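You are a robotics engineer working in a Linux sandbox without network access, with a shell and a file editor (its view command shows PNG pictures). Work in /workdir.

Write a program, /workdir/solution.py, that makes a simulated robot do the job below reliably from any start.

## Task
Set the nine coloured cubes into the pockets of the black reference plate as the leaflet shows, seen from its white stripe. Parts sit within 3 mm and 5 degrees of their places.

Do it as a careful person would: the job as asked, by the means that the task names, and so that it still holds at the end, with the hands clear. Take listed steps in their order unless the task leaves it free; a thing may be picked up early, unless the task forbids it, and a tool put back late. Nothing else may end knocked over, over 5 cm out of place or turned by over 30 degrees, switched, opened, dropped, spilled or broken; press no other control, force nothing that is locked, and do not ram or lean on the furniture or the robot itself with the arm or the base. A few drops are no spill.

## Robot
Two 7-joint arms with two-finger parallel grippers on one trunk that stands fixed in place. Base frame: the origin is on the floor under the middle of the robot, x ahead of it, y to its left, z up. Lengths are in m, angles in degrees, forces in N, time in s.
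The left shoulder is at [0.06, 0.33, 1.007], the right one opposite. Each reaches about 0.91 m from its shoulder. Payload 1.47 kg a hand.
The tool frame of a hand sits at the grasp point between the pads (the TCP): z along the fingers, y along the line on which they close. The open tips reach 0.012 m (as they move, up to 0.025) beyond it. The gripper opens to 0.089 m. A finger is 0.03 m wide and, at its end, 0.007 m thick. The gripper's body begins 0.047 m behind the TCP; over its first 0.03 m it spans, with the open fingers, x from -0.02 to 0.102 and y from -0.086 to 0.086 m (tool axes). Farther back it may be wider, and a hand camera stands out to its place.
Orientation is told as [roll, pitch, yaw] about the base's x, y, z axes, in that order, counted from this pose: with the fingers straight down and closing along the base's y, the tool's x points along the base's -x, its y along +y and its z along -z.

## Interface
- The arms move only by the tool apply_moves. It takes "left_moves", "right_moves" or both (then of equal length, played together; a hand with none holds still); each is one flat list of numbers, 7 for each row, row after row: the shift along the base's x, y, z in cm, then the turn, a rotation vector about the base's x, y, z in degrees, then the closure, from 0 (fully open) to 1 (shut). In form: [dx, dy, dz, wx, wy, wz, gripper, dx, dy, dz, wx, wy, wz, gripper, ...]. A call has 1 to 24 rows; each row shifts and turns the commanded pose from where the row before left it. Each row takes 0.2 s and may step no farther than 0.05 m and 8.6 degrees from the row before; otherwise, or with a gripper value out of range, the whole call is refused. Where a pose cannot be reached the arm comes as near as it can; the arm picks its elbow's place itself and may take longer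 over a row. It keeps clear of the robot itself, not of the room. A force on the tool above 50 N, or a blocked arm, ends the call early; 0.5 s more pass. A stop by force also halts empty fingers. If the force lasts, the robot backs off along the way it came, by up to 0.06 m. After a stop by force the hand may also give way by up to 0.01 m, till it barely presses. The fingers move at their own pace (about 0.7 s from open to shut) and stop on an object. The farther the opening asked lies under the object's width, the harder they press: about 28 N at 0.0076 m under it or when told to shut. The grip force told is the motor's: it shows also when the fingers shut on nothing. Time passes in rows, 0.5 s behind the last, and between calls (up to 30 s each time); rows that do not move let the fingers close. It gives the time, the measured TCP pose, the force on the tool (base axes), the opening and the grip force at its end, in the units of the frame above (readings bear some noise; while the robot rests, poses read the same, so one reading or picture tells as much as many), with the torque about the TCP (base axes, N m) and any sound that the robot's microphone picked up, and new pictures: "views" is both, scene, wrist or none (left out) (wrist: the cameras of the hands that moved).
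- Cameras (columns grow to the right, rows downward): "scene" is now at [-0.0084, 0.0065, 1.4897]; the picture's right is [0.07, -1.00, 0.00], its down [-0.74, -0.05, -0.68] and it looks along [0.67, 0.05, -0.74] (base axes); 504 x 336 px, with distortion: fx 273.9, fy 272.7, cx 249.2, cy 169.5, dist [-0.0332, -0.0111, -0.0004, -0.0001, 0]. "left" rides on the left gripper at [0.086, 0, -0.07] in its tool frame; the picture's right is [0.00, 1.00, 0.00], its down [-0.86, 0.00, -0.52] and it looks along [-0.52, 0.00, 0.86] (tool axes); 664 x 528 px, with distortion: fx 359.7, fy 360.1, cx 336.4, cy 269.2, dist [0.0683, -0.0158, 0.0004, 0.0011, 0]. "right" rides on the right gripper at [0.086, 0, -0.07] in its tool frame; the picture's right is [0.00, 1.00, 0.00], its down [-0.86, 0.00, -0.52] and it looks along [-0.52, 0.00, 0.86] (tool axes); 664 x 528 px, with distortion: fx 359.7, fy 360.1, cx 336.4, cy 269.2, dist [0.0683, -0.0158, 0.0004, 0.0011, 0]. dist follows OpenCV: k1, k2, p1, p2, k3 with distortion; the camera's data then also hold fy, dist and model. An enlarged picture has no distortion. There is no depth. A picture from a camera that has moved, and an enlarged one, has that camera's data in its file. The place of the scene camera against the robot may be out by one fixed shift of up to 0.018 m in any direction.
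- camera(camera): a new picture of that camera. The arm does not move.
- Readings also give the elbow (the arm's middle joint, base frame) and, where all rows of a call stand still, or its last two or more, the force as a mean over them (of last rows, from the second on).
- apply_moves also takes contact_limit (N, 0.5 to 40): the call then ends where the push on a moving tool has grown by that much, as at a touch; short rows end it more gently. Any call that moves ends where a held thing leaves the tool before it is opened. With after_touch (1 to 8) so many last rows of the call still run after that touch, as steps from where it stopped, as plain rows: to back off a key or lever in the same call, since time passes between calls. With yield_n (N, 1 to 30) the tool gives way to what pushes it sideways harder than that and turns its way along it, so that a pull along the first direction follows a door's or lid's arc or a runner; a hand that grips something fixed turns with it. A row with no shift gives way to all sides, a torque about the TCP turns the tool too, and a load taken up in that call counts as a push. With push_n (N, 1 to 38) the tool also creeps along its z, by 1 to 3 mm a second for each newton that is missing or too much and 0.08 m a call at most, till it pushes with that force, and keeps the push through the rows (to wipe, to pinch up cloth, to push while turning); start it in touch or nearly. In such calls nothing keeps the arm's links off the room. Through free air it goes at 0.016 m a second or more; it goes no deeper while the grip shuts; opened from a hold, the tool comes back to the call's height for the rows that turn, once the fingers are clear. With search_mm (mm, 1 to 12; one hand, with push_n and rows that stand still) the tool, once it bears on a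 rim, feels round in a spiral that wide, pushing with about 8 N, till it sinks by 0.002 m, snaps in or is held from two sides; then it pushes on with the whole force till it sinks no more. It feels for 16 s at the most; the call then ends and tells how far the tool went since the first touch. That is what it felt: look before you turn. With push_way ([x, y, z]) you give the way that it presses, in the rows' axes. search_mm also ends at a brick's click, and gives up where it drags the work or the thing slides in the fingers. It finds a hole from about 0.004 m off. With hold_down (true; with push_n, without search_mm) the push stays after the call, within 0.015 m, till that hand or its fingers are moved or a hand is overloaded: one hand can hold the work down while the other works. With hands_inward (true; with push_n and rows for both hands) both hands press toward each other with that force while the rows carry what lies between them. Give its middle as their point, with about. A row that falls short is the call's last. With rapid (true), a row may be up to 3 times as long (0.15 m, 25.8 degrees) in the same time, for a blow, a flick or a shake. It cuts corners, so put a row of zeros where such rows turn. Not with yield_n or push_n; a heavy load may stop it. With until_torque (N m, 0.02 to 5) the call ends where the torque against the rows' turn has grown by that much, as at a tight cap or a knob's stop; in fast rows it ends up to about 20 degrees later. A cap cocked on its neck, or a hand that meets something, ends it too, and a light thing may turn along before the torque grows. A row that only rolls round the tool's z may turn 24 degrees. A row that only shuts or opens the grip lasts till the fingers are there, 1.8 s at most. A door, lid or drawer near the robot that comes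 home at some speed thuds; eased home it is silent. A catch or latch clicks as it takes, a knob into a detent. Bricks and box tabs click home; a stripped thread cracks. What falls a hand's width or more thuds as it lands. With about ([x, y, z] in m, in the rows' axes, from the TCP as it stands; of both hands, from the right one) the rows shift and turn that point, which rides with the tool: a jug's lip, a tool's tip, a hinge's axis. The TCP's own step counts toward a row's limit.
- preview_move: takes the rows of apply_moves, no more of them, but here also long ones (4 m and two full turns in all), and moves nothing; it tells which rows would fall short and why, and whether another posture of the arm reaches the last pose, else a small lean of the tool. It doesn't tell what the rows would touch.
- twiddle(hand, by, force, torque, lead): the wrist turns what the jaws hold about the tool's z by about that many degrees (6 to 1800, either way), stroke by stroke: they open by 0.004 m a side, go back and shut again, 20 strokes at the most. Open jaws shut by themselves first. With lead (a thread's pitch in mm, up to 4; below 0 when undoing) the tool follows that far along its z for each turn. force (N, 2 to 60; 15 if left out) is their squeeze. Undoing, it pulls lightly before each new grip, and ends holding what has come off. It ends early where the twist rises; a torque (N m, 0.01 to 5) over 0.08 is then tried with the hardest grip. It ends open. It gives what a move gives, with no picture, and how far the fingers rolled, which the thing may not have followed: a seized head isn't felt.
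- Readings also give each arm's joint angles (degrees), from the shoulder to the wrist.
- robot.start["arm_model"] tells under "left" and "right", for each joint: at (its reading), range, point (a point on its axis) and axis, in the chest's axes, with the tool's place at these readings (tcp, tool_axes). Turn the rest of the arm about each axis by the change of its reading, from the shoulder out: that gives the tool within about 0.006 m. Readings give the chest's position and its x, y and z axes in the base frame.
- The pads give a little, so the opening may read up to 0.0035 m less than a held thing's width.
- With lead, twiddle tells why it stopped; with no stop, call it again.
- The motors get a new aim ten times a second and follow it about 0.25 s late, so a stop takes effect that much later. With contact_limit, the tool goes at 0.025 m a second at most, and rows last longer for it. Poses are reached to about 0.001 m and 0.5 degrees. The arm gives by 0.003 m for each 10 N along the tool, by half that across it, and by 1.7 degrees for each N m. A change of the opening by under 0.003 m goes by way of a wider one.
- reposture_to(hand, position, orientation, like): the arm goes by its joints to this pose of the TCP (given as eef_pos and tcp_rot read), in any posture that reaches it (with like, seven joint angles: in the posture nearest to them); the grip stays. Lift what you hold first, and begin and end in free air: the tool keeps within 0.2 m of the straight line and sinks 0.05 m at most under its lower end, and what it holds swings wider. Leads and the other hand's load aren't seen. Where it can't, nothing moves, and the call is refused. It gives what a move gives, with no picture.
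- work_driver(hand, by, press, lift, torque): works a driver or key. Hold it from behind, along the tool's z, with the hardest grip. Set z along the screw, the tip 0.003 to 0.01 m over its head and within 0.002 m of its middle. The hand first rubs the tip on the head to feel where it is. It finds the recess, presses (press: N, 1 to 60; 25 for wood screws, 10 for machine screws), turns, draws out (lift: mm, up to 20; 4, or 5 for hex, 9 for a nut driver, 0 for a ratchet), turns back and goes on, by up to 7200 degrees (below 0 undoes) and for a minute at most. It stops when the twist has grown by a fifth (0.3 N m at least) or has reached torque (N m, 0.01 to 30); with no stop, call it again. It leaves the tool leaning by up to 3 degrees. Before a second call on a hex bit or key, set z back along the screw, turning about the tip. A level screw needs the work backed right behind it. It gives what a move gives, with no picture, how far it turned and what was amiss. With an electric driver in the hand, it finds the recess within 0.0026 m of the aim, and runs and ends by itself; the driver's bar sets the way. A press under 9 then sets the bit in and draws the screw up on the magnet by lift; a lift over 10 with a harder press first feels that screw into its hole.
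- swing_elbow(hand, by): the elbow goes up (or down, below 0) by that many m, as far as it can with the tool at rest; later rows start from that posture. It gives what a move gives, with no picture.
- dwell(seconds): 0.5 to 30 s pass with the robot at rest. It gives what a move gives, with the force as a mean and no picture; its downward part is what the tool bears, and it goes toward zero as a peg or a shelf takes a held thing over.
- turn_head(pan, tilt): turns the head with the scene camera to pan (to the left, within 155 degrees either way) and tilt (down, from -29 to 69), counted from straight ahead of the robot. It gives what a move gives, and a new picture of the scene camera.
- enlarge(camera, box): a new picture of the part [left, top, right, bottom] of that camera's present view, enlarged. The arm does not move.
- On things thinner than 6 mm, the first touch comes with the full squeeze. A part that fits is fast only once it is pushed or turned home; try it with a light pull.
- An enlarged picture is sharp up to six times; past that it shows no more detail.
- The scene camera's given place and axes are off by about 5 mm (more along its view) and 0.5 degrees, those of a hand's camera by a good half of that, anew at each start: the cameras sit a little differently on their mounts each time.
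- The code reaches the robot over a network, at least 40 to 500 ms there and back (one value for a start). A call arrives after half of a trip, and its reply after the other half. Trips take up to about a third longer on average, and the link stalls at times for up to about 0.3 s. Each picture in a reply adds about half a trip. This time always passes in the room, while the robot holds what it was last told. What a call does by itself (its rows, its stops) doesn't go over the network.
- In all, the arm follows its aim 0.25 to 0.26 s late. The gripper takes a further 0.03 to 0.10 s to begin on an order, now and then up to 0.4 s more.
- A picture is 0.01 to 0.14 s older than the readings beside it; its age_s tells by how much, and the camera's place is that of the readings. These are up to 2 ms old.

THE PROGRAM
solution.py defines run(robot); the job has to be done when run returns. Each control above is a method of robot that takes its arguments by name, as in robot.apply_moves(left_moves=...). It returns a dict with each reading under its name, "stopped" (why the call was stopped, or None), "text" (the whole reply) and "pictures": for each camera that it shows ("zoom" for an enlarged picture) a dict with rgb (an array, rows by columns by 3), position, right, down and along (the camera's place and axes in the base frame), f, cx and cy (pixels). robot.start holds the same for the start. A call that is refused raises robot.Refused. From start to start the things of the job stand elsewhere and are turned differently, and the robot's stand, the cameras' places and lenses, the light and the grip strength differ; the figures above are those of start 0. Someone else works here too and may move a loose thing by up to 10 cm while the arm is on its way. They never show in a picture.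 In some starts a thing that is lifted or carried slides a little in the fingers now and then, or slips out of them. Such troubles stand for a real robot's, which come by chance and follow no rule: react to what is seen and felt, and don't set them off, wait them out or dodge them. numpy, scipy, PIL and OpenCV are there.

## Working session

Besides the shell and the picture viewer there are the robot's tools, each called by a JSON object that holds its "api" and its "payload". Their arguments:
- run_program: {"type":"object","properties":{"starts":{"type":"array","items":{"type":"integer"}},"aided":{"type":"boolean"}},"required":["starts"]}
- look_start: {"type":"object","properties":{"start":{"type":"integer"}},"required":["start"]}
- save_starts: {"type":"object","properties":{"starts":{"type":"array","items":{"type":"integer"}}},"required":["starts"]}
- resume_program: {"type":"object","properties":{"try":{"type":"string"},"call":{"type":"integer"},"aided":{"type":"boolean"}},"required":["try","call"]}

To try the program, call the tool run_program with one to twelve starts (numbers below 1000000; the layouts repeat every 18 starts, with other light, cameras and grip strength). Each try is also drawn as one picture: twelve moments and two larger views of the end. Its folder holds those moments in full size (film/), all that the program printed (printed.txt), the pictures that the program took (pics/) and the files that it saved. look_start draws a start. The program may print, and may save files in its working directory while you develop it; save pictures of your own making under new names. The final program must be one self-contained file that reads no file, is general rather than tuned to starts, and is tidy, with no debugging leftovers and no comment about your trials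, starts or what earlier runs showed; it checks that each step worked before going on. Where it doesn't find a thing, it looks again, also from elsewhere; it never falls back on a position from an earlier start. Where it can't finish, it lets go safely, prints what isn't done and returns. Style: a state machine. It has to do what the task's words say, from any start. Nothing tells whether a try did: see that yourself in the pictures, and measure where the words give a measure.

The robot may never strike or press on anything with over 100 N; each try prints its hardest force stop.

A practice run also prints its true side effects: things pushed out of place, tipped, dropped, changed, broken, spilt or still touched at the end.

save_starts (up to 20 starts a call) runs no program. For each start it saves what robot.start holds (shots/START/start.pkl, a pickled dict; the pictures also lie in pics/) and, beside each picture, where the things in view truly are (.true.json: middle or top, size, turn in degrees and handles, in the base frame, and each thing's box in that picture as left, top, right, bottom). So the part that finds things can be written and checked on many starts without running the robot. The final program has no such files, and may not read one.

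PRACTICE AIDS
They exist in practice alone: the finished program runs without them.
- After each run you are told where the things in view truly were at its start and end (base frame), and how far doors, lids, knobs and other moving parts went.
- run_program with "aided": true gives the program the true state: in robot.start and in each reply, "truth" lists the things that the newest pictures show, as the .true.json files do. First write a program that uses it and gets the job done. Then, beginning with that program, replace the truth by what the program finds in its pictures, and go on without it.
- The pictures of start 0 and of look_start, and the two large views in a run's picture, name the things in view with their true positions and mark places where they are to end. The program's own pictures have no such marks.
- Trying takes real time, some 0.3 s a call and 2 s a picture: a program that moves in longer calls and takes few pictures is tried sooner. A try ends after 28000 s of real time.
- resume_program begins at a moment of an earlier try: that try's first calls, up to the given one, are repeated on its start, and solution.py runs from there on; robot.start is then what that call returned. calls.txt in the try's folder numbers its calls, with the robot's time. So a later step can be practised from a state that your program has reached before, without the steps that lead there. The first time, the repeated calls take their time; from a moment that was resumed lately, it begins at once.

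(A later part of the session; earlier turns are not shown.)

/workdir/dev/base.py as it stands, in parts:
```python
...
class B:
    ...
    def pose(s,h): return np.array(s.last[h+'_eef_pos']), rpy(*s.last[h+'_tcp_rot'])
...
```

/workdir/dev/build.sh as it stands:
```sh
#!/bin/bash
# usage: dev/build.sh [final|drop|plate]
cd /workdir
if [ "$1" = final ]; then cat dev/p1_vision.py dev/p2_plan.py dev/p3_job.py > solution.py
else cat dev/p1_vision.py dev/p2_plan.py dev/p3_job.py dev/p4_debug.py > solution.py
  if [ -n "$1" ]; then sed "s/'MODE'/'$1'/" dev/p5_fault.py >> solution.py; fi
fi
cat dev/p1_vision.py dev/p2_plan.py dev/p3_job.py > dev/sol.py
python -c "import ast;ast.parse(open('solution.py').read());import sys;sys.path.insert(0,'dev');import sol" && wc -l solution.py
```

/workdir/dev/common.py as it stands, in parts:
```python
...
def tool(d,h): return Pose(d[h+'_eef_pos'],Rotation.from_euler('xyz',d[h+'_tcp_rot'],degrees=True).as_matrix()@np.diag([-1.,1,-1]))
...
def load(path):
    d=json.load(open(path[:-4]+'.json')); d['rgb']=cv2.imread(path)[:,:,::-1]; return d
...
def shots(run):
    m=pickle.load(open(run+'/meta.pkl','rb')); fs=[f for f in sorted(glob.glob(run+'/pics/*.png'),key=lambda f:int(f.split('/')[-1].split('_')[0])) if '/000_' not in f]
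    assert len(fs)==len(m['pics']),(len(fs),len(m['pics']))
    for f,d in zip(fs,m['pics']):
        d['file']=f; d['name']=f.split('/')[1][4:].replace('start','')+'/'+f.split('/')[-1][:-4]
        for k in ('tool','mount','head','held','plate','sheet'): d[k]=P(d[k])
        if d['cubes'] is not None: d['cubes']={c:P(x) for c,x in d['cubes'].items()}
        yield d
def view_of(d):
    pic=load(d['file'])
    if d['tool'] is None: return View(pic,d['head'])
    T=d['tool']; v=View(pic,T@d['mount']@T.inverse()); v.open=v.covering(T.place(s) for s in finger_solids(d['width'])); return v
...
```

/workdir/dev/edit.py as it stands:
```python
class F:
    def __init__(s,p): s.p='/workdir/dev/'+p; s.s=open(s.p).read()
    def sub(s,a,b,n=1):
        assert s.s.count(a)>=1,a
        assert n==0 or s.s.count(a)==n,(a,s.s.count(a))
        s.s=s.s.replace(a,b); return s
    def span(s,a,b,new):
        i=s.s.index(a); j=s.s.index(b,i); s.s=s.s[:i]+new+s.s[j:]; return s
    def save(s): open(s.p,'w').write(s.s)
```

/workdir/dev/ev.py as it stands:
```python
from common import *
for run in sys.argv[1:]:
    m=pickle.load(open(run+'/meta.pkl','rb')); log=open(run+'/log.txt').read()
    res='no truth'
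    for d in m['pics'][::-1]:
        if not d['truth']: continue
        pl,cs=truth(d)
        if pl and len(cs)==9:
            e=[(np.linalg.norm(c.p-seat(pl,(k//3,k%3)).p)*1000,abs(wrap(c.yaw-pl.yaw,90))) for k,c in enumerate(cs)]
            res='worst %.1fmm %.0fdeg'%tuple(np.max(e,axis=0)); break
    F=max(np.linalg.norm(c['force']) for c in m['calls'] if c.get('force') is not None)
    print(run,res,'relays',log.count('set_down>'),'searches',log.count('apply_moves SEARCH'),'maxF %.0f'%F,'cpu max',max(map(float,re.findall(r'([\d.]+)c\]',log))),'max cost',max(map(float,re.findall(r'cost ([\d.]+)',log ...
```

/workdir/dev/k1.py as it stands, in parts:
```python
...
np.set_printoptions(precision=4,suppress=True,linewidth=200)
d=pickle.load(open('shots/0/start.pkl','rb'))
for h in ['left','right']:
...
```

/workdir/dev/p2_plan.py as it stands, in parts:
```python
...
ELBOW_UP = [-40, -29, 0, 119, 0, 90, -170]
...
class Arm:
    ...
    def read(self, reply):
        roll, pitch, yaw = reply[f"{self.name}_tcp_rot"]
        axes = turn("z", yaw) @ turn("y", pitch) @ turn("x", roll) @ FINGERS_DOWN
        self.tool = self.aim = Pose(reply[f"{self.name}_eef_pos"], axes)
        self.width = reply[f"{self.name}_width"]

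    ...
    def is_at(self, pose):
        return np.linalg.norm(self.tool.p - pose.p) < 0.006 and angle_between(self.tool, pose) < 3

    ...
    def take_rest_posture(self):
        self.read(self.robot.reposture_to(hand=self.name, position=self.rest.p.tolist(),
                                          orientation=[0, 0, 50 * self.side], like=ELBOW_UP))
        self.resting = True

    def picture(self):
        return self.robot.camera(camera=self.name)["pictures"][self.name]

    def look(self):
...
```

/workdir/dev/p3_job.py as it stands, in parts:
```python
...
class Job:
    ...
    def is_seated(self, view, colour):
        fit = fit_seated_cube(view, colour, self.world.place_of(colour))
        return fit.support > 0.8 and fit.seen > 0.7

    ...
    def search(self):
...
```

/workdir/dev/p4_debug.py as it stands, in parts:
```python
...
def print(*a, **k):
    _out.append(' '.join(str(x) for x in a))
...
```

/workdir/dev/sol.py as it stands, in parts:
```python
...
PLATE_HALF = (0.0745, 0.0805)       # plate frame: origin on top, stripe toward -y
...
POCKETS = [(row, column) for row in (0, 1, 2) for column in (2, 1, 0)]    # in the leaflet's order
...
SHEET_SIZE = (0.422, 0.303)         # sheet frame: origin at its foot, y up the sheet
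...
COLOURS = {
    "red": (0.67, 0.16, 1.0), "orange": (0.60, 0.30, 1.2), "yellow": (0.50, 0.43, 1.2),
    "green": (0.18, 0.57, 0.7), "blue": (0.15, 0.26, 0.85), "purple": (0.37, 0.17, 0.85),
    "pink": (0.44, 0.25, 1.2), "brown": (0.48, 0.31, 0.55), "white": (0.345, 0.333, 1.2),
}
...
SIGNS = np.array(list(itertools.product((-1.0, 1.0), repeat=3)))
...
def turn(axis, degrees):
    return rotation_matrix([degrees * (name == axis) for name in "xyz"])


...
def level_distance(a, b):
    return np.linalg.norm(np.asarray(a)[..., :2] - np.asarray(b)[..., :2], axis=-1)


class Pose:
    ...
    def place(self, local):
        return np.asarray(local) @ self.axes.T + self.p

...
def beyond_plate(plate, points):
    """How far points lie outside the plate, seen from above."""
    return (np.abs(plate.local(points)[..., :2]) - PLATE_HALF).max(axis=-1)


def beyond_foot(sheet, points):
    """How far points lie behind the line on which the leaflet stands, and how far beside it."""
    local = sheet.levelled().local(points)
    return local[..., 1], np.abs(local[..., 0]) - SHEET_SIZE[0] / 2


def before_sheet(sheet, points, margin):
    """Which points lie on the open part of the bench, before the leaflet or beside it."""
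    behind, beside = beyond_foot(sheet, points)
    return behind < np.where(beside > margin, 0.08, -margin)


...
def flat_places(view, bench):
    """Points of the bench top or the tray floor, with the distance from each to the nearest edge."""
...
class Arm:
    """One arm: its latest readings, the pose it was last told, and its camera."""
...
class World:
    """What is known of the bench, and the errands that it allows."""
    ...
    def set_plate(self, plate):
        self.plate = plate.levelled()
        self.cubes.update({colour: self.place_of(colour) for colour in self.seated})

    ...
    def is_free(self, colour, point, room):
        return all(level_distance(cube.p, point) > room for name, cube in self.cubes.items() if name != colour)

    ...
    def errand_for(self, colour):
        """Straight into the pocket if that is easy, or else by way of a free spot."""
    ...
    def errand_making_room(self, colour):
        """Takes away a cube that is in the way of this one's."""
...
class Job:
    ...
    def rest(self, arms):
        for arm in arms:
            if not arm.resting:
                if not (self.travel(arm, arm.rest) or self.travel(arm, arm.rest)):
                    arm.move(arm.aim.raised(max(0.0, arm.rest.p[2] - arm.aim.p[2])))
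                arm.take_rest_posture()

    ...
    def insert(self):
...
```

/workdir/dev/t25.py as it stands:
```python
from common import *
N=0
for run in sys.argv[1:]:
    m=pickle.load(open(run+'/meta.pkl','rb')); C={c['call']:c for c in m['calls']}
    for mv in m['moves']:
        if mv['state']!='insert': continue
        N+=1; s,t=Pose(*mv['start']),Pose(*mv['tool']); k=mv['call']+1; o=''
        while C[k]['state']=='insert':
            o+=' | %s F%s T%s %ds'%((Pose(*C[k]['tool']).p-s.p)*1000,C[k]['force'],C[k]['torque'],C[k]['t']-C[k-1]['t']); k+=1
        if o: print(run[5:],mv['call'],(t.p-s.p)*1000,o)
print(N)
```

{"api": "run_program", "payload": {"starts": [40,42,47,48,49,51,64,65,68,69], "aided": true}}

```text
start 40: the program ran to its end; ended at 364 s after 215 calls; force stops 0; side effects: none; picture: runs/017_start40/film.png
truly, at the start (base frame, m): reference plate middle [0.479, 0.325, 0.859], turned -33.0 degrees; reference cube middle [0.484, 0.016, 0.869], turned -98.0 degrees; reference cube middle [0.474, -0.153, 0.865], turned -67.0 degrees; reference cube middle [0.528, -0.199, 0.865], turned 0.0 degrees; reference cube middle [0.538, 0.016, 0.869], turned -83.0 degrees; reference cube middle [0.422, 0.025, 0.869], turned -161.0 degrees; reference cube middle [0.431, 0.083, 0.869], turned -84.0 degrees; reference cube middle [0.523, -0.042, 0.869], turned 22.0 degrees; reference cube middle [0.37, 0.026, 0.865], turned -25.0 degrees; reference cube middle [0.477, 0.16, 0.865], turned -58.0 degrees; shallow tray middle [0.485, 0.015, 0.857], turned -90.0 degrees; leaflet middle [0.706, 0.146, 0.983], turned -88.0 degrees; electric screwdriver middle [0.641, -0.211, 0.938], turned 72.0 degrees
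truly, at the end (base frame, m): reference plate middle [0.479, 0.325, 0.859], turned -33.0 degrees; reference cube middle [0.468, 0.395, 0.873], turned -33.0 degrees; reference cube middle [0.509, 0.369, 0.873], turned -33.0 degrees; reference cube middle [0.548, 0.343, 0.873], turned 57.0 degrees; reference cube middle [0.443, 0.355, 0.873], turned -33.0 degrees; reference cube middle [0.483, 0.329, 0.873], turned -123.0 degrees; reference cube middle [0.523, 0.304, 0.873], turned -33.0 degrees; reference cube middle [0.418, 0.316, 0.873], turned 57.0 degrees; reference cube middle [0.457, 0.29, 0.873], turned 57.0 degrees; reference cube middle [0.497, 0.265, 0.873], turned -33.0 degrees; data cable middle [0.678, 0.515, 0.969]; clamp switch middle [0.681, -0.448, 0.926], turned to -25.0 degrees (shut -25.0, open 25.0); scan button middle [0.69, -0.568, 0.912], slid to -0.0 (shut 0.0, open 0.004); turn button middle [0.69, -0.508, 0.912], slid to -0.0 (shut 0.0, open 0.004)
truly, parts that move: clamp switch turns from -25 (shut) to 25 (open) degrees: -25 at the start, -25 to -25 on the way, -25 at the end; scan button slides from 0 (shut) to 4 (open) mm: -0 at the start, -0 to -0 on the way, -0 at the end; turn button slides from 0 (shut) to 4 (open) mm: -0 at the start, -0 to -0 on the way, -0 at the end; power switch turns from 0 (shut) to 90 (open) degrees: 90 at the start, 90 to 90 on the way, 90 at the end; screwdriver bit turns from 0 (shut) to 360 (open) degrees: 0 at the start, 0 to 0 on the way, 0 at the end
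All nine cubes sit in their pockets. | setbacks 0 searches 0

start 42: the program ran to its end; ended at 446 s after 287 calls; force stops 0; side effects: none; picture: runs/017_start42/film.png
truly, at the start (base frame, m): reference plate middle [0.634, 0.176, 0.859], turned -113.0 degrees; reference cube middle [0.527, -0.109, 0.865], turned 111.0 degrees; reference cube middle [0.708, -0.293, 0.865], turned -174.0 degrees; reference cube middle [0.69, -0.019, 0.869], turned -83.0 degrees; reference cube middle [0.695, -0.108, 0.869], turned 104.0 degrees; reference cube middle [0.524, -0.051, 0.865], turned 63.0 degrees; reference cube middle [0.642, -0.15, 0.869], turned 161.0 degrees; reference cube middle [0.652, -0.244, 0.865], turned 108.0 degrees; reference cube middle [0.635, -0.019, 0.869], turned -91.0 degrees; reference cube middle [0.631, -0.069, 0.869], turned 67.0 degrees; shallow tray middle [0.635, -0.085, 0.857], turned -90.0 degrees
truly, at the end (base frame, m): reference plate middle [0.634, 0.176, 0.859], turned -113.0 degrees; reference cube middle [0.702, 0.198, 0.873], turned 157.0 degrees; reference cube middle [0.684, 0.156, 0.873], turned -113.0 degrees; reference cube middle [0.665, 0.112, 0.873], turned -23.0 degrees; reference cube middle [0.659, 0.216, 0.873], turned 157.0 degrees; reference cube middle [0.64, 0.173, 0.873], turned 158.0 degrees; reference cube middle [0.622, 0.13, 0.873], turned 157.0 degrees; reference cube middle [0.615, 0.236, 0.873], turned -113.0 degrees; reference cube middle [0.597, 0.192, 0.873], turned -23.0 degrees; reference cube middle [0.578, 0.149, 0.873], turned 157.0 degrees
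truly, parts that move: screwdriver button slides from 0 (shut) to 2 (open) mm: -0 at the start, -0 to -0 on the way, -0 at the end; power switch turns from 0 (shut) to 90 (open) degrees: 90 at the start, 90 to 90 on the way, 90 at the end; clamp switch turns from -25 (shut) to 25 (open) degrees: -25 at the start, -25 to -25 on the way, -25 at the end; screwdriver bit turns from 0 (shut) to 360 (open) degrees: 0 at the start, 0 to 0 on the way, 0 at the end
All nine cubes sit in their pockets. | setbacks 0 searches 0

start 47: the program ran to its end; ended at 400 s after 241 calls; force stops 0; side effects: none; picture: runs/017_start47/film.png
truly, at the start (base frame, m): reference plate middle [0.612, 0.105, 0.859], turned 44.0 degrees; reference cube middle [0.593, -0.166, 0.869], turned 124.0 degrees; reference cube middle [0.688, -0.349, 0.865], turned -128.0 degrees; reference cube middle [0.667, -0.23, 0.869], turned 70.0 degrees; reference cube middle [0.52, -0.156, 0.865], turned 79.0 degrees; reference cube middle [0.598, -0.234, 0.869], turned -86.0 degrees; reference cube middle [0.666, -0.174, 0.869], turned -10.0 degrees; reference cube middle [0.663, -0.302, 0.865], turned -90.0 degrees; reference cube middle [0.676, -0.102, 0.869], turned 151.0 degrees; reference cube middle [0.574, -0.339, 0.865], turned -54.0 degrees
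truly, at the end (base frame, m): reference plate middle [0.612, 0.105, 0.859], turned 44.0 degrees; reference cube middle [0.541, 0.111, 0.873], turned 134.0 degrees; reference cube middle [0.575, 0.144, 0.873], turned -46.0 degrees; reference cube middle [0.608, 0.176, 0.873], turned 134.0 degrees; reference cube middle [0.575, 0.076, 0.873], turned 134.0 degrees; reference cube middle [0.608, 0.11, 0.873], turned -45.0 degrees; reference cube middle [0.641, 0.142, 0.873], turned 44.0 degrees; reference cube middle [0.607, 0.043, 0.873], turned -136.0 degrees; reference cube middle [0.641, 0.077, 0.873], turned -136.0 degrees; reference cube middle [0.674, 0.109, 0.873], turned 44.0 degrees
truly, parts that move: screwdriver button slides from 0 (shut) to 2 (open) mm: -0 at the start, -0 to -0 on the way, -0 at the end; power switch turns from 0 (shut) to 90 (open) degrees: 90 at the start, 90 to 90 on the way, 90 at the end; screwdriver bit turns from 0 (shut) to 360 (open) degrees: 0 at the start, 0 to 0 on the way, 0 at the end
All nine cubes sit in their pockets. | setbacks 0 searches 0

start 48: the program ran to its end; ended at 401 s after 234 calls; force stops 0; side effects: none; picture: runs/017_start48/film.png
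truly, at the start (base frame, m): reference plate middle [0.586, 0.096, 0.859], turned 150.0 degrees; reference cube middle [0.584, -0.184, 0.869], turned -98.0 degrees; reference cube middle [0.544, -0.043, 0.865], turned 100.0 degrees; reference cube middle [0.64, -0.119, 0.869], turned -83.0 degrees; reference cube middle [0.643, -0.328, 0.865], turned 161.0 degrees; reference cube middle [0.619, -0.379, 0.865], turned -21.0 degrees; reference cube middle [0.537, -0.102, 0.869], turned -19.0 degrees; reference cube middle [0.635, -0.204, 0.869], turned -115.0 degrees; reference cube middle [0.592, -0.32, 0.865], turned -159.0 degrees; reference cube middle [0.473, -0.076, 0.865], turned 85.0 degrees; shallow tray middle [0.585, -0.185, 0.857], turned -90.0 degrees
truly, at the end (base frame, m): reference plate middle [0.586, 0.096, 0.859], turned 150.0 degrees; reference cube middle [0.601, 0.026, 0.873], turned -120.0 degrees; reference cube middle [0.559, 0.05, 0.873], turned 60.0 degrees; reference cube middle [0.519, 0.074, 0.873], turned -120.0 degrees; reference cube middle [0.624, 0.068, 0.873], turned 150.0 degrees; reference cube middle [0.583, 0.091, 0.873], turned -29.0 degrees; reference cube middle [0.543, 0.114, 0.873], turned 60.0 degrees; reference cube middle [0.647, 0.108, 0.873], turned -29.0 degrees; reference cube middle [0.606, 0.132, 0.873], turned -120.0 degrees; reference cube middle [0.566, 0.155, 0.873], turned 150.0 degrees; index card middle [0.62, 0.71, 0.85], turned -86.0 degrees
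truly, parts that move: screwdriver button slides from 0 (shut) to 2 (open) mm: -0 at the start, -0 to -0 on the way, -0 at the end; power switch turns from 0 (shut) to 90 (open) degrees: 90 at the start, 90 to 90 on the way, 90 at the end; clamp switch turns from -25 (shut) to 25 (open) degrees: -25 at the start, -25 to -25 on the way, -25 at the end; screwdriver bit turns from 0 (shut) to 360 (open) degrees: 0 at the start, 0 to 0 on the way, 0 at the end
All nine cubes sit in their pockets. | setbacks 0 searches 1

start 49: the program ran to its end; ended at 386 s after 241 calls; force stops 0; side effects: none; picture: runs/017_start49/film.png
truly, at the start (base frame, m): reference plate middle [0.555, 0.115, 0.859], turned -91.0 degrees; reference cube middle [0.422, -0.007, 0.865], turned -100.0 degrees; reference cube middle [0.424, -0.158, 0.865], turned -85.0 degrees; reference cube middle [0.433, 0.113, 0.865], turned -99.0 degrees; reference cube middle [0.548, -0.148, 0.869], turned 109.0 degrees; reference cube middle [0.592, -0.263, 0.865], turned -179.0 degrees; reference cube middle [0.489, -0.107, 0.869], turned 122.0 degrees; reference cube middle [0.489, -0.189, 0.869], turned 127.0 degrees; reference cube middle [0.547, -0.082, 0.869], turned -83.0 degrees; reference cube middle [0.576, -0.33, 0.865], turned -89.0 degrees; shallow tray middle [0.544, -0.128, 0.857], turned -87.0 degrees; clamp switch middle [0.731, -0.598, 0.926], turned to -25.0 degrees (shut -25.0, open 25.0); leaflet middle [0.764, -0.005, 0.983], turned -88.0 degrees; data cable middle [0.728, 0.365, 0.969]
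truly, at the end (base frame, m): reference plate middle [0.555, 0.115, 0.859], turned -91.0 degrees; reference cube middle [0.61, 0.161, 0.873], turned -91.0 degrees; reference cube middle [0.609, 0.113, 0.873], turned -92.0 degrees; reference cube middle [0.608, 0.066, 0.873], turned -91.0 degrees; reference cube middle [0.563, 0.162, 0.873], turned 89.0 degrees; reference cube middle [0.562, 0.115, 0.873], turned 179.0 degrees; reference cube middle [0.561, 0.067, 0.873], turned 89.0 degrees; reference cube middle [0.516, 0.162, 0.873], turned 89.0 degrees; reference cube middle [0.515, 0.115, 0.873], turned -91.0 degrees; reference cube middle [0.513, 0.068, 0.873], turned -1.0 degrees; screwdriver button middle [0.675, -0.412, 0.965], slid to -0.0 (shut 0.0, open 0.002); index card middle [0.57, 0.76, 0.85], turned -86.0 degrees
truly, parts that move: clamp switch turns from -25 (shut) to 25 (open) degrees: -25 at the start, -25 to -25 on the way, -25 at the end; screwdriver button slides from 0 (shut) to 2 (open) mm: -0 at the start, -0 to -0 on the way, -0 at the end; power switch turns from 0 (shut) to 90 (open) degrees: 90 at the start, 90 to 90 on the way, 90 at the end; screwdriver bit turns from 0 (shut) to 360 (open) degrees: 0 at the start, 0 to 0 on the way, 0 at the end
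All nine cubes sit in their pockets. | setbacks 0 searches 0

start 51: the program ran to its end; ended at 594 s after 291 calls; force stops 0; side effects: none; picture: runs/017_start51/film.png
truly, at the start (base frame, m): reference plate middle [0.627, 0.232, 0.859], turned 128.0 degrees; reference cube middle [0.631, -0.251, 0.865], turned 164.0 degrees; reference cube middle [0.695, -0.079, 0.869], turned 120.0 degrees; reference cube middle [0.702, 0.087, 0.865], turned -82.0 degrees; reference cube middle [0.713, -0.244, 0.865], turned 19.0 degrees; reference cube middle [0.518, -0.1, 0.865], turned 177.0 degrees; reference cube middle [0.659, -0.151, 0.869], turned -154.0 degrees; reference cube middle [0.52, 0.001, 0.865], turned 8.0 degrees; reference cube middle [0.697, -0.304, 0.865], turned 12.0 degrees; reference cube middle [0.619, -0.092, 0.869], turned 20.0 degrees; shallow tray middle [0.635, -0.085, 0.857], turned -90.0 degrees
truly, at the end (base frame, m): reference plate middle [0.627, 0.232, 0.859], turned 128.0 degrees; reference cube middle [0.615, 0.163, 0.873], turned -142.0 degrees; reference cube middle [0.585, 0.2, 0.873], turned -142.0 degrees; reference cube middle [0.556, 0.237, 0.873], turned -52.0 degrees; reference cube middle [0.652, 0.192, 0.873], turned 38.0 degrees; reference cube middle [0.622, 0.229, 0.873], turned -142.0 degrees; reference cube middle [0.593, 0.266, 0.873], turned -52.0 degrees; reference cube middle [0.689, 0.221, 0.873], turned 39.0 degrees; reference cube middle [0.659, 0.259, 0.873], turned 38.0 degrees; reference cube middle [0.63, 0.295, 0.873], turned 38.0 degrees
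truly, parts that move: screwdriver button slides from 0 (shut) to 2 (open) mm: -0 at the start, -0 to -0 on the way, -0 at the end; power switch turns from 0 (shut) to 90 (open) degrees: 90 at the start, 90 to 90 on the way, 90 at the end; clamp switch turns from -25 (shut) to 25 (open) degrees: -25 at the start, -25 to -25 on the way, -25 at the end; screwdriver bit turns from 0 (shut) to 360 (open) degrees: 0 at the start, 0 to 0 on the way, 0 at the end; tools drawer slides from 0 (shut) to 380 (open) mm: 0 at the start, 0 to 0 on the way, 0 at the end
   preview ['row 9, 10, 11 (row 9: joint 1 at its end (1 is at the shoulder); short by 0.0 | All nine cubes sit in their pockets. | setbacks 0 searches 0

start 64: the program ran to its end; ended at 379 s after 241 calls; force stops 0; side effects: none; picture: runs/017_start64/film.png
truly, at the start (base frame, m): reference plate middle [0.648, 0.076, 0.859], turned -88.0 degrees; reference cube middle [0.642, -0.149, 0.869], turned -174.0 degrees; reference cube middle [0.64, -0.202, 0.869], turned -146.0 degrees; reference cube middle [0.66, -0.065, 0.869], turned -46.0 degrees; reference cube middle [0.526, -0.045, 0.865], turned 56.0 degrees; reference cube middle [0.52, -0.119, 0.865], turned 3.0 degrees; reference cube middle [0.693, -0.191, 0.869], turned 156.0 degrees; reference cube middle [0.608, -0.299, 0.865], turned -107.0 degrees; reference cube middle [0.674, -0.343, 0.865], turned -74.0 degrees; reference cube middle [0.521, 0.068, 0.865], turned 173.0 degrees; shallow tray middle [0.635, -0.135, 0.857], turned -90.0 degrees
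truly, at the end (base frame, m): reference plate middle [0.648, 0.076, 0.859], turned -88.0 degrees; reference cube middle [0.7, 0.124, 0.873], turned -178.0 degrees; reference cube middle [0.702, 0.077, 0.873], turned -88.0 degrees; reference cube middle [0.703, 0.03, 0.873], turned 2.0 degrees; reference cube middle [0.653, 0.123, 0.873], turned 2.0 degrees; reference cube middle [0.655, 0.075, 0.873], turned 2.0 degrees; reference cube middle [0.656, 0.028, 0.873], turned -178.0 degrees; reference cube middle [0.606, 0.121, 0.873], turned -88.0 degrees; reference cube middle [0.608, 0.074, 0.873], turned 2.0 degrees; reference cube middle [0.609, 0.027, 0.873], turned -178.0 degrees
truly, parts that move: screwdriver button slides from 0 (shut) to 2 (open) mm: -0 at the start, -0 to -0 on the way, -0 at the end; power switch turns from 0 (shut) to 90 (open) degrees: 90 at the start, 90 to 90 on the way, 90 at the end; screwdriver bit turns from 0 (shut) to 360 (open) degrees: 0 at the start, 0 to 0 on the way, 0 at the end; clamp switch turns from -25 (shut) to 25 (open) degrees: -25 at the start, -25 to -25 on the way, -25 at the end
The white cube does not sit right. | All nine cubes sit in their pockets. | setbacks 1 searches 0

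start 65: the program ran to its end; ended at 398 s after 241 calls; force stops 0; side effects: none; picture: runs/017_start65/film.png
truly, at the start (base frame, m): reference plate middle [0.612, 0.105, 0.859], turned 44.0 degrees; reference cube middle [0.593, -0.166, 0.869], turned 124.0 degrees; reference cube middle [0.688, -0.349, 0.865], turned -128.0 degrees; reference cube middle [0.667, -0.23, 0.869], turned 70.0 degrees; reference cube middle [0.52, -0.156, 0.865], turned 79.0 degrees; reference cube middle [0.598, -0.234, 0.869], turned -86.0 degrees; reference cube middle [0.666, -0.174, 0.869], turned -10.0 degrees; reference cube middle [0.663, -0.302, 0.865], turned -90.0 degrees; reference cube middle [0.676, -0.102, 0.869], turned 151.0 degrees; reference cube middle [0.574, -0.339, 0.865], turned -54.0 degrees
truly, at the end (base frame, m): reference plate middle [0.612, 0.105, 0.859], turned 44.0 degrees; reference cube middle [0.541, 0.111, 0.873], turned 134.0 degrees; reference cube middle [0.576, 0.143, 0.873], turned -46.0 degrees; reference cube middle [0.608, 0.176, 0.873], turned 134.0 degrees; reference cube middle [0.575, 0.076, 0.873], turned 134.0 degrees; reference cube middle [0.607, 0.109, 0.873], turned -46.0 degrees; reference cube middle [0.641, 0.143, 0.873], turned 44.0 degrees; reference cube middle [0.607, 0.044, 0.873], turned -136.0 degrees; reference cube middle [0.641, 0.076, 0.873], turned -136.0 degrees; reference cube middle [0.674, 0.11, 0.873], turned 44.0 degrees
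truly, parts that move: screwdriver button slides from 0 (shut) to 2 (open) mm: -0 at the start, -0 to -0 on the way, -0 at the end; power switch turns from 0 (shut) to 90 (open) degrees: 90 at the start, 90 to 90 on the way, 90 at the end; screwdriver bit turns from 0 (shut) to 360 (open) degrees: 0 at the start, 0 to 0 on the way, 0 at the end
All nine cubes sit in their pockets. | setbacks 0 searches 1

start 68: the program ran to its end; ended at 340 s after 235 calls; force stops 0; side effects: none; picture: runs/017_start68/film.png
truly, at the start (base frame, m): reference plate middle [0.522, 0.291, 0.859], turned 22.0 degrees; reference cube middle [0.534, -0.034, 0.869], turned -98.0 degrees; reference cube middle [0.588, -0.103, 0.869], turned -88.0 degrees; reference cube middle [0.42, -0.088, 0.865], turned -7.0 degrees; reference cube middle [0.494, 0.115, 0.865], turned -86.0 degrees; reference cube middle [0.58, -0.225, 0.865], turned -86.0 degrees; reference cube middle [0.475, -0.016, 0.869], turned 52.0 degrees; reference cube middle [0.516, -0.218, 0.865], turned -47.0 degrees; reference cube middle [0.549, 0.132, 0.865], turned 11.0 degrees; reference cube middle [0.507, -0.108, 0.869], turned -69.0 degrees; shallow tray middle [0.535, -0.035, 0.857], turned -90.0 degrees; electric screwdriver middle [0.691, -0.261, 0.938], turned 72.0 degrees; screwdriver stand middle [0.697, -0.243, 0.889], turned -108.0 degrees; leaflet middle [0.749, 0.066, 0.983], turned -89.0 degrees
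truly, at the end (base frame, m): reference plate middle [0.522, 0.291, 0.859], turned 22.0 degrees; reference cube middle [0.458, 0.323, 0.873], turned -68.0 degrees; reference cube middle [0.502, 0.341, 0.873], turned -68.0 degrees; reference cube middle [0.545, 0.358, 0.873], turned 22.0 degrees; reference cube middle [0.477, 0.28, 0.873], turned -68.0 degrees; reference cube middle [0.52, 0.297, 0.873], turned -68.0 degrees; reference cube middle [0.563, 0.314, 0.873], turned 22.0 degrees; reference cube middle [0.493, 0.235, 0.873], turned 22.0 degrees; reference cube middle [0.537, 0.253, 0.873], turned 22.0 degrees; reference cube middle [0.581, 0.271, 0.873], turned -68.0 degrees
truly, parts that move: tools drawer slides from 0 (shut) to 380 (open) mm: 0 at the start, 0 to 0 on the way, 0 at the end; power switch turns from 0 (shut) to 90 (open) degrees: 90 at the start, 90 to 90 on the way, 90 at the end; screwdriver bit turns from 0 (shut) to 360 (open) degrees: 0 at the start, 0 to 0 on the way, 0 at the end; clamp switch turns from -25 (shut) to 25 (open) degrees: -25 at the start, -25 to -25 on the way, -25 at the end
All nine cubes sit in their pockets. | setbacks 0 searches 0

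start 69: the program ran to its end; ended at 568 s after 311 calls; force stops 0; side effects: none; picture: runs/017_start69/film.png
truly, at the start (base frame, m): reference plate middle [0.627, 0.232, 0.859], turned 128.0 degrees; reference cube middle [0.631, -0.251, 0.865], turned 164.0 degrees; reference cube middle [0.695, -0.079, 0.869], turned 120.0 degrees; reference cube middle [0.702, 0.087, 0.865], turned -82.0 degrees; reference cube middle [0.713, -0.244, 0.865], turned 19.0 degrees; reference cube middle [0.518, -0.1, 0.865], turned 177.0 degrees; reference cube middle [0.659, -0.151, 0.869], turned -154.0 degrees; reference cube middle [0.52, 0.001, 0.865], turned 8.0 degrees; reference cube middle [0.697, -0.304, 0.865], turned 12.0 degrees; reference cube middle [0.619, -0.092, 0.869], turned 20.0 degrees; shallow tray middle [0.635, -0.085, 0.857], turned -90.0 degrees
truly, at the end (base frame, m): reference plate middle [0.627, 0.232, 0.859], turned 128.0 degrees; reference cube middle [0.615, 0.163, 0.873], turned -142.0 degrees; reference cube middle [0.585, 0.2, 0.873], turned -142.0 degrees; reference cube middle [0.557, 0.237, 0.873], turned -52.0 degrees; reference cube middle [0.652, 0.191, 0.873], turned 128.0 degrees; reference cube middle [0.622, 0.229, 0.873], turned -142.0 degrees; reference cube middle [0.593, 0.266, 0.873], turned -52.0 degrees; reference cube middle [0.688, 0.22, 0.873], turned 38.0 degrees; reference cube middle [0.659, 0.259, 0.873], turned 38.0 degrees; reference cube middle [0.63, 0.295, 0.873], turned 38.0 degrees
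truly, parts that move: screwdriver button slides from 0 (shut) to 2 (open) mm: -0 at the start, -0 to -0 on the way, -0 at the end; power switch turns from 0 (shut) to 90 (open) degrees: 90 at the start, 90 to 90 on the way, 90 at the end; clamp switch turns from -25 (shut) to 25 (open) degrees: -25 at the start, -25 to -25 on the way, -25 at the end; screwdriver bit turns from 0 (shut) to 360 (open) degrees: 0 at the start, 0 to 0 on the way, 0 at the end; tools drawer slides from 0 (shut) to 380 (open) mm: 0 at the start, 0 to 0 on the way, 0 at the end
   preview ['row 9, 10, 11 (row 9: joint 1 at its end (1 is at the shoulder); short by 0.0 | The fingers did not get hold of the orange cube. | All nine cubes sit in their pockets. | setbacks 1 searches 1
```

```bash
cd /workdir && python dev/ev.py runs/017*; python dev/t25.py runs/017*; python dev/t27.py runs/017*; grep -B2 -A5 "does not sit" runs/017_start64/log.txt | cut -c1-160
```

```text
runs/017_start40 worst 1.4mm 0deg relays 0 searches 0 maxF 4 cpu max 1.8 max cost 1.5
runs/017_start42 worst 1.4mm 1deg relays 3 searches 0 maxF 8 cpu max 1.5 max cost 4.2
runs/017_start47 worst 1.6mm 1deg relays 0 searches 0 maxF 4 cpu max 1.7 max cost 6.0
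runs/017_start48 worst 1.0mm 1deg relays 0 searches 1 maxF 8 cpu max 3.2 max cost 6.7
runs/017_start49 worst 1.5mm 1deg relays 0 searches 0 maxF 9 cpu max 2.0 max cost 0.9
runs/017_start51 worst 1.8mm 1deg relays 3 searches 0 maxF 5 cpu max 3.9 max cost 7.0
runs/017_start64 worst 1.6mm 0deg relays 0 searches 0 maxF 7 cpu max 1.9 max cost 4.9
runs/017_start65 worst 1.9mm 0deg relays 0 searches 1 maxF 8 cpu max 2.1 max cost 5.8
runs/017_start68 worst 1.3mm 0deg relays 0 searches 0 maxF 8 cpu max 2.0 max cost 6.0
runs/017_start69 worst 1.8mm 0deg relays 3 searches 1 maxF 9 cpu max 3.4 max cost 7.1
017_start42 121 [ 0.  -0.3 -6.4]  | [ -0.2  -0.1 -13.6] F[-1.3, -0.5, 7.5] T[-0.13, 0.05, -0.01] 2s
017_start48 98 [-0.2 -0.4 -3.5]  | [ -0.4  -0.4 -12.9] F[-2.4, -0.9, 7.3] T[0.0, 0.18, 0.07] 2s
017_start48 195 [-0.7  0.7 -2.6]  | [-0.3  0.9 -2.6] F[-1.0, -0.1, 6.0] T[-0.1, -0.06, -0.02] 2s | [ -1.8   1.2 -13.2] F[0.5, 0.1, 0.2] T[0.0, -0.02, 0.02] 4s
017_start49 82 [ 0.3 -0.4 -4.7]  | [  0.3  -0.2 -14. ] F[-2.8, 1.4, 8.0] T[-0.02, 0.19, -0.03] 2s
017_start49 202 [ 0.  -0.2 -4.3]  | [  0.   -0.1 -13.5] F[-2.8, 1.7, 6.9] T[-0.01, 0.11, -0.04] 2s
017_start49 226 [ 0.8 -0.5 -3.8]  | [  0.2  -0.1 -13.8] F[-4.0, 2.7, 6.4] T[0.07, -0.01, 0.03] 2s
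017_start64 83 [-0.2 -1.  -8.9]  | [-0.1 -1.  -9. ] F[-2.7, 0.8, 6.6] T[0.08, 0.03, -0.02] 2s
017_start64 132 [ 0.2 -0.4 -4.9]  | [  0.1  -0.6 -14.8] F[-3.5, 0.3, 3.1] T[0.06, 0.16, 0.06] 2s
017_start65 33 [ 1.   0.2 -4.1]  | [ 0.8  0.1 -4.4] F[-3.0, -3.4, 6.3] T[-0.04, 0.07, 0.0] 2s | [ -0.1  -1.1 -13.7] F[-0.2, 0.9, 1.1] T[-0.03, -0.04, 0.0] 2s
017_start68 149 [ 0.3  0.4 -4.5]  | [  0.4   0.3 -13.6] F[-2.5, 0.7, 7.2] T[0.01, 0.11, -0.01] 2s
017_start69 35 [ 0.5 -0.3 -0.1]  | [ 1.7 -1.3 -0.2] F[-2.8, 0.5, 8.2] T[0.04, -0.06, 0.02] 2s | [ -1.2  -1.5 -10.7] F[-0.5, -0.7, 0.3] T[0.02, -0.04, 0.01] 3s
017_start69 229 [-0.2 -0.9 -4.1]  | [ -0.3  -0.7 -13.5] F[-4.5, -1.9, 5.8] T[-0.02, 0.06, 0.03] 2s
90
release 91 support [0.77 0.98 1.   1.   1.  ] seen [1. 1. 1.] dev [0.82 1.5  1.61 2.  ] dz [0.37 1.07 1.17 1.25] tilt [0.19 0.62 0.75 0.88]
inspect 180 support [0.83 0.86 0.87 0.9  1.  ] seen [1. 1. 1.] dev [0.92 2.01 2.21 2.27] dz [0.43 1.47 1.99 2.1 ] tilt [0.33 0.98 1.03 1.09]
('47/245_left', 'red') [1.   0.   1.   1.   2.   1.25 0.13]
('47/276_left', 'blue') [1.   1.   1.   1.   2.27 1.99 0.34]
('47/276_left', 'green') [1.   1.   1.   1.   2.22 2.1  0.95]
('48/269_left', 'green') [1.   1.   1.   1.   2.03 0.93 0.19]
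('49/274_left', 'purple') [1.   1.   0.83 1.   0.46 0.24 0.27]
('64/071_right', 'white') [1.   0.   0.77 1.   0.67 0.01 0.41]
('64/275_left', 'purple') [1.   1.   0.83 1.   0.65 0.33 0.23]
('65/275_left', 'orange') [1.   1.   1.   1.   2.2  0.92 0.64]
('65/277_left', 'blue') [1.   1.   1.   1.   2.12 2.02 0.08]
('68/270_left', 'orange') [1.   1.   1.   1.   2.1  1.33 0.17]
[53 81s 0.4c] align>INSERT held [ 4.2  0.  32.5] [ 0.  20.  -0.3] off [ 0.2 -0.2 13.3] plate (647.5 75.7 868.3 y-88.1 t0.0)
[54 84s 0.0c] insert>RELEASE held [ 4.2  0.  32.5] [ 0.  20.  -0.3] off [0.6 0.4 0. ]
The white cube does not sit right.
[57 87s 0.2c] release>SURVEY 
[61 93s 1.4c] survey>CHOOSE re(673 -344 868) or(527 -45 865) ye(697 -192 867) gr(643 -149 869) bl(521 -119 865) pi(609 -300 865) br(518 69 869) wh(702 78 874)
[62 93s 0.0c] choose>APPROACH white left (7, 0.0, 0.038) pick (698.8 78.2 900.8 y1.8 t7.0) tw23 drop (697.7 77.2 900.5 y1.9 t7.0) tw23 spot False cost 2.0
[65 101s 0.2c] approach>SURVEY (700.2 77.5 873.1 y-88.1 t0.0) (7, 0.0, 0.038)
[69 106s 1.6c] survey>CHOOSE re(674 -344 867) or(527 -45 865) ye(697 -192 867) gr(643 -149 869) bl(521 -119 866) pi(610 -301 865) br(518 69 869)
```

```bash
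cd /workdir && sed -i 's/return fit.support > 0.8 and fit.seen > 0.7/return fit.support > 0.75 and fit.seen > 0.7/' dev/p3_job.py && dev/build.sh && cat > dev/t28.py <<'E'
from common import *
for run in sys.argv[1:]:
    try: m=pickle.load(open(run+'/meta.pkl','rb'))
    except Exception: continue
    last=None
    for d in m['pics']:
        if not d['truth'] or d['cam']!='zoom' and d['cam']!='scene': continue
        T=[t for t in d['truth'] if t['name']=='reference cube']
        if d['cubes'] is None: continue
    log=open(run+'/log.txt').read().split('\n'); prev=None; moved=None
    for l in log:
        if 'choose>APPROACH' in l: col=l.split('APPROACH ')[1][:2]
        if 'grasp>CARRY' in l and prev: prev.pop(col,None)
        if 'survey>CHOOSE' in l:
            cur={c:np.array(list(map(float,(x,y,z)))) for c,x,y,z in re.findall(r'([a-z]{2})\((\d+) (-?\d+) (\d+)\)',l)}
            for c in cur:
                if prev and c in prev and np.linalg.norm((cur[c]-prev[c])[:2])>14: print(run[5:],c,'target' if c==col else 'other',prev[c][:2],cur[c][:2]-prev[c][:2],'%.0f'%np.linalg.norm((cur[c]-prev[c])[:2]),'sheet x',re.search(r'read_leaflet>\S+ \((\d+)',' '.join(log)).group(1))
            prev=cur
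E
python dev/t28.py runs/009* runs/01[02357]*
```

```text
1759 solution.py
009_start34 pu target [675. -24.] [-20. -75.] 78 sheet x 822
010_start18 wh other [ 715. -100.] [-74.  -2.] 74 sheet x 713
010_start29 pu target [ 665. -233.] [ 43. -25.] 50 sheet x 778
010_start30 wh target [538. -44.] [-56.  24.] 61 sheet x 723
012_start22 pu target [ 528. -199.] [-56. -50.] 75 sheet x 627
012_start24 wh target [ 710. -295.] [-78. -13.] 79 sheet x 760
012_start29 gr target [ 591. -167.] [-2. 67.] 67 sheet x 779
012_start31 re target [552. -82.] [ 28. -96.] 100 sheet x 678
012_start35 wh target [ 626. -256.] [-25. -88.] 91 sheet x 685
013_start36 ye target [471.  87.] [20. 54.] 58 sheet x 708
013_start37 pu target [587.  40.] [-62.  24.] 66 sheet x 681
013_start44 pu target [678.  12.] [65. -9.] 66 sheet x 819
013_start50 wh other [ 591. -105.] [-14.   2.] 14 sheet x 672
013_start52 br target [ 599. -262.] [ 51. -11.] 52 sheet x 817
015_start61 wh target [ 606. -375.] [-63. -62.] 88 sheet x 765
017_start69 or target [ 713. -246.] [-54. -18.] 57 sheet x 766
```

```bash
cd /workdir && cat > dev/t29.py <<'E'
from common import *
import sol, types
from sol import World, Arm
def world_of(run):
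    S=list(shots(run)); m=pickle.load(open(run+'/meta.pkl','rb'))
    d=next(x for x in S if x['state']=='approach'); Z=[x for x in S if x['state']=='survey' and x['cam']=='zoom'][:2]
    rb=types.SimpleNamespace(start=pickle.load(open('shots/0/start.pkl','rb')))
    arms=[Arm(rb,'left'),Arm(rb,'right')]; sp=lambda p: sol.Pose(p.p,p.axes)
    w=World(arms,sp(d['sheet']),{p:c for c,p in d['pockets'].items()}); w.bench=d['bench']; w.set_plate(sp(d['plate'])); w.cubes={c:sp(x) for c,x in d['cubes'].items()}
    w.ground=list(w.plate.place(SIGNS*(*PLATE_HALF,0)))+list(w.sheet.place(SIGNS*(SHEET_SIZE[0]/2,0,0)))+[c.p for c in w.cubes.values()]
    pts,rooms=zip(*(flat_places(view_of(z),w.bench) for z in Z)); w.spots=[s for s in zip(pts[0],np.max(rooms,axis=0)) if s[1]>0.021]
    w.flat=(pts[0],np.max(rooms,axis=0))
    return w
if __name__=='__main__':
    rng=np.random.default_rng(1); done=set(); N=int(sys.argv[1]); tot=0; bad=0
    for run in sys.argv[2:]:
        k=int(run.split('start')[1])%18
        if k in done: continue
        done.add(k); w=world_of(run); order=sorted(COLOURS,key=lambda c:POCKETS.index(w.pockets[c])); base=dict(w.cubes); fails=[];n=0
        while n<N:
            i=rng.integers(9); c=order[i]; w.seated=set(order[:i]); w.cubes=dict(base); w.set_plate(w.plate)
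            a=rng.uniform(0,6.28); p=base[c].p+rng.uniform(.05,.1)*np.array([np.cos(a),np.sin(a),0])
            j=np.argmin(level_distance(w.flat[0],p))
            if w.flat[1][j]<0.016 or not w.is_free(c,p,0.04) or beyond_plate(w.plate,p)<0.02 or not before_sheet(w.sheet,p,0.02) or p[0]<w.sheet.p[0]-0.27: continue
            n+=1; w.cubes[c]=sol.Pose(p,turn('z',rng.uniform(0,90)))
            if not (w.errand_for(c) or w.errand_making_room(c)): fails.append('(%d %d|%d)'%(p[0]*1000,p[1]*1000,beyond_foot(w.sheet,p)[0]*1000))
        tot+=n; bad+=len(fails); print(k,'sheet %d %d'%tuple(w.sheet.p[:2]*1000),len(fails),' '.join(fails[:8]),flush=True)
    print(bad,tot)
E
time python dev/t29.py 60 runs/017* runs/013*
```

```text
4 sheet 613 142 0 
6 sheet 756 29 4 (744 -376|-7) (762 -368|10) (740 -228|-12) (775 -363|23)
11 sheet 764 -98 0 
12 sheet 717 -82 1 (655 -457|-49)
13 sheet 670 -7 0 
15 sheet 770 61 3 (771 -365|10) (754 -382|-6) (719 -384|-42)
10 sheet 770 0 1 (738 -411|-47)
14 sheet 655 65 3 (646 -190|-12) (641 -208|-17) (633 -185|-25)
0 sheet 708 95 5 (659 -314|-36) (744 -165|43) (711 -311|15) (728 -143|27) (731 -152|30)
1 sheet 664 146 0 
2 sheet 717 1 0 
3 sheet 698 58 0 
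5 sheet 820 -60 4 (827 -437|10) (805 -319|-13) (833 -409|15) (827 -412|10)
7 sheet 769 -57 1 (726 -335|-34)
8 sheet 818 -18 0 
9 sheet 664 33 2 (628 -292|-25) (674 -212|18)
16 sheet 821 29 0 
17 sheet 671 2 0 
24 1080
real	1m54.554s
user	1m54.051s
sys	0m0.315s
```

```bash
cd /workdir && cat > dev/t30.py <<'E'
from common import *
from collections import defaultdict
E=defaultdict(list); G=[]; H=[]
for run in sys.argv[1:]:
    m=pickle.load(open(run+'/meta.pkl','rb'))
    for mv in m['moves']:
        if mv['rows']>1 and (mv['ok'] or not mv['options']): E[mv['state']].append(np.linalg.norm(mv['tool'][0]-mv['aim'][0])*1000)
    log=open(run+'/log.txt').read()
    G+=[list(map(float,x.split())) for x in re.findall(r'grasp>CARRY off \[(.*?)\]',log)]
    H+=[list(map(float,x.split())) for x in re.findall(r'carry>\w+ held \[(.*?)\]',log)]
for k,v in E.items(): print(k,len(v),np.percentile(v,[50,90,99,100]))
print('grasp',np.percentile(np.abs(G),[50,90,99,100],axis=0).T.round(1).tolist()); print('held',np.percentile(H,[0,1,10,50,90,99,100],axis=0).T.round(1).tolist())
E
python dev/t30.py runs/01[23457]*
```

```text
prepare 82 [1.4 2.6 3.2 3.3]
measure_plate 55 [1.6 2.4 3.1 3.4]
survey 548 [ 1.8  3.5  9.8 13.8]
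approach 486 [1.7 2.9 5.  6.2]
grasp 994 [1.2 2.2 3.5 4.7]
carry 850 [  1.3   2.3   3.4 313.1]
align 1096 [1.3 2.1 2.9 3.5]
release 413 [ 1.2  2.2  4.7 14.7]
insert 285 [1.9 3.  3.7 4.2]
set_down 59 [1.2 1.8 2.3 2.4]
inspect 56 [1.4 2.7 3.2 3.2]
finish 40 [1.3 2.8 3.8 4. ]
search 130 [2.1 3.4 4.8 5. ]
grasp [[0.5, 1.1, 1.8, 2.1], [0.5, 1.2, 1.6, 2.0], [0.5, 1.2, 2.1, 4.4]]
held [[-6.2, -3.4, -0.8, 0.4, 1.7, 3.3, 5.9], [-1.0, -0.7, -0.5, -0.1, 0.3, 0.6, 0.8], [21.3, 24.0, 24.9, 26.6, 30.2, 34.3, 38.7]]
```

```bash
cd /workdir && python - <<'E'
import sys; sys.path.insert(0,'/workdir/dev')
from edit import F
F('p2_plan.py').sub("np.linalg.norm(self.tool.p - pose.p) < 0.006 and","np.linalg.norm(self.tool.p - pose.p) < 0.009 and").sub('''        self.read(self.robot.reposture_to(hand=self.name, position=self.rest.p.tolist(),
                                          orientation=[0, 0, 50 * self.side], like=ELBOW_UP))
        self.resting = True
''','''        try:
            self.read(self.robot.reposture_to(hand=self.name, position=self.rest.p.tolist(),
                                              orientation=[0, 0, self.rest.yaw], like=ELBOW_UP))
        except self.robot.Refused as refusal:
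            print(f"The {self.name} arm keeps its posture: {refusal}")
        self.resting = self.is_at(self.rest)
''').save()
E
sed -i 's/orientation=\[0, 0, self.rest.yaw\]/orientation=[0, 0, float(self.rest.yaw)]/' dev/p2_plan.py
cat > dev/lint.py <<'E'
import ast,re,collections
s=open('dev/sol.py').read(); t=ast.parse(s)
words=collections.Counter(re.findall(r'[A-Za-z_]\w*',s))
defs=[n.name for n in ast.walk(t) if isinstance(n,(ast.FunctionDef,ast.ClassDef))]
defs+=[x.id for n in t.body if isinstance(n,ast.Assign) for tg in n.targets for x in ast.walk(tg) if isinstance(x,ast.Name)]
defs+=[a.asname or a.name for n in t.body if isinstance(n,(ast.Import,ast.ImportFrom)) for a in n.names]
defs+=[n.attr for n in ast.walk(t) if isinstance(n,ast.Attribute) and isinstance(n.ctx,ast.Store)]
print('unused',[d for d in set(defs) if words[d]<2 and words[d.upper()]<1 or (words[d]<2 and d.isupper())])
for f in ast.walk(t):
    if isinstance(f,ast.FunctionDef):
        st={n.id for n in ast.walk(f) if isinstance(n,ast.Name) and isinstance(n.ctx,ast.Store)}|{a.arg for a in f.args.args}
        ld={n.id for n in ast.walk(f) if isinstance(n,ast.Name) and isinstance(n.ctx,ast.Load)}
        if st-ld-{'_','self'}: print(f.name,st-ld-{'_','self'})
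print('long',[i+1 for i,l in enumerate(s.split('\n')) if len(l)>120])
E
dev/build.sh; python dev/lint.py; ls runs/017_start40; cat runs/017_start40/printed.txt
```

```text
1762 solution.py
unused ['__matmul__']
long []
calls.txt
film
film.png
log.txt
meta.pkl
pics
printed.txt
solution.py
All nine cubes sit in their pockets. | setbacks 0 searches 0
```

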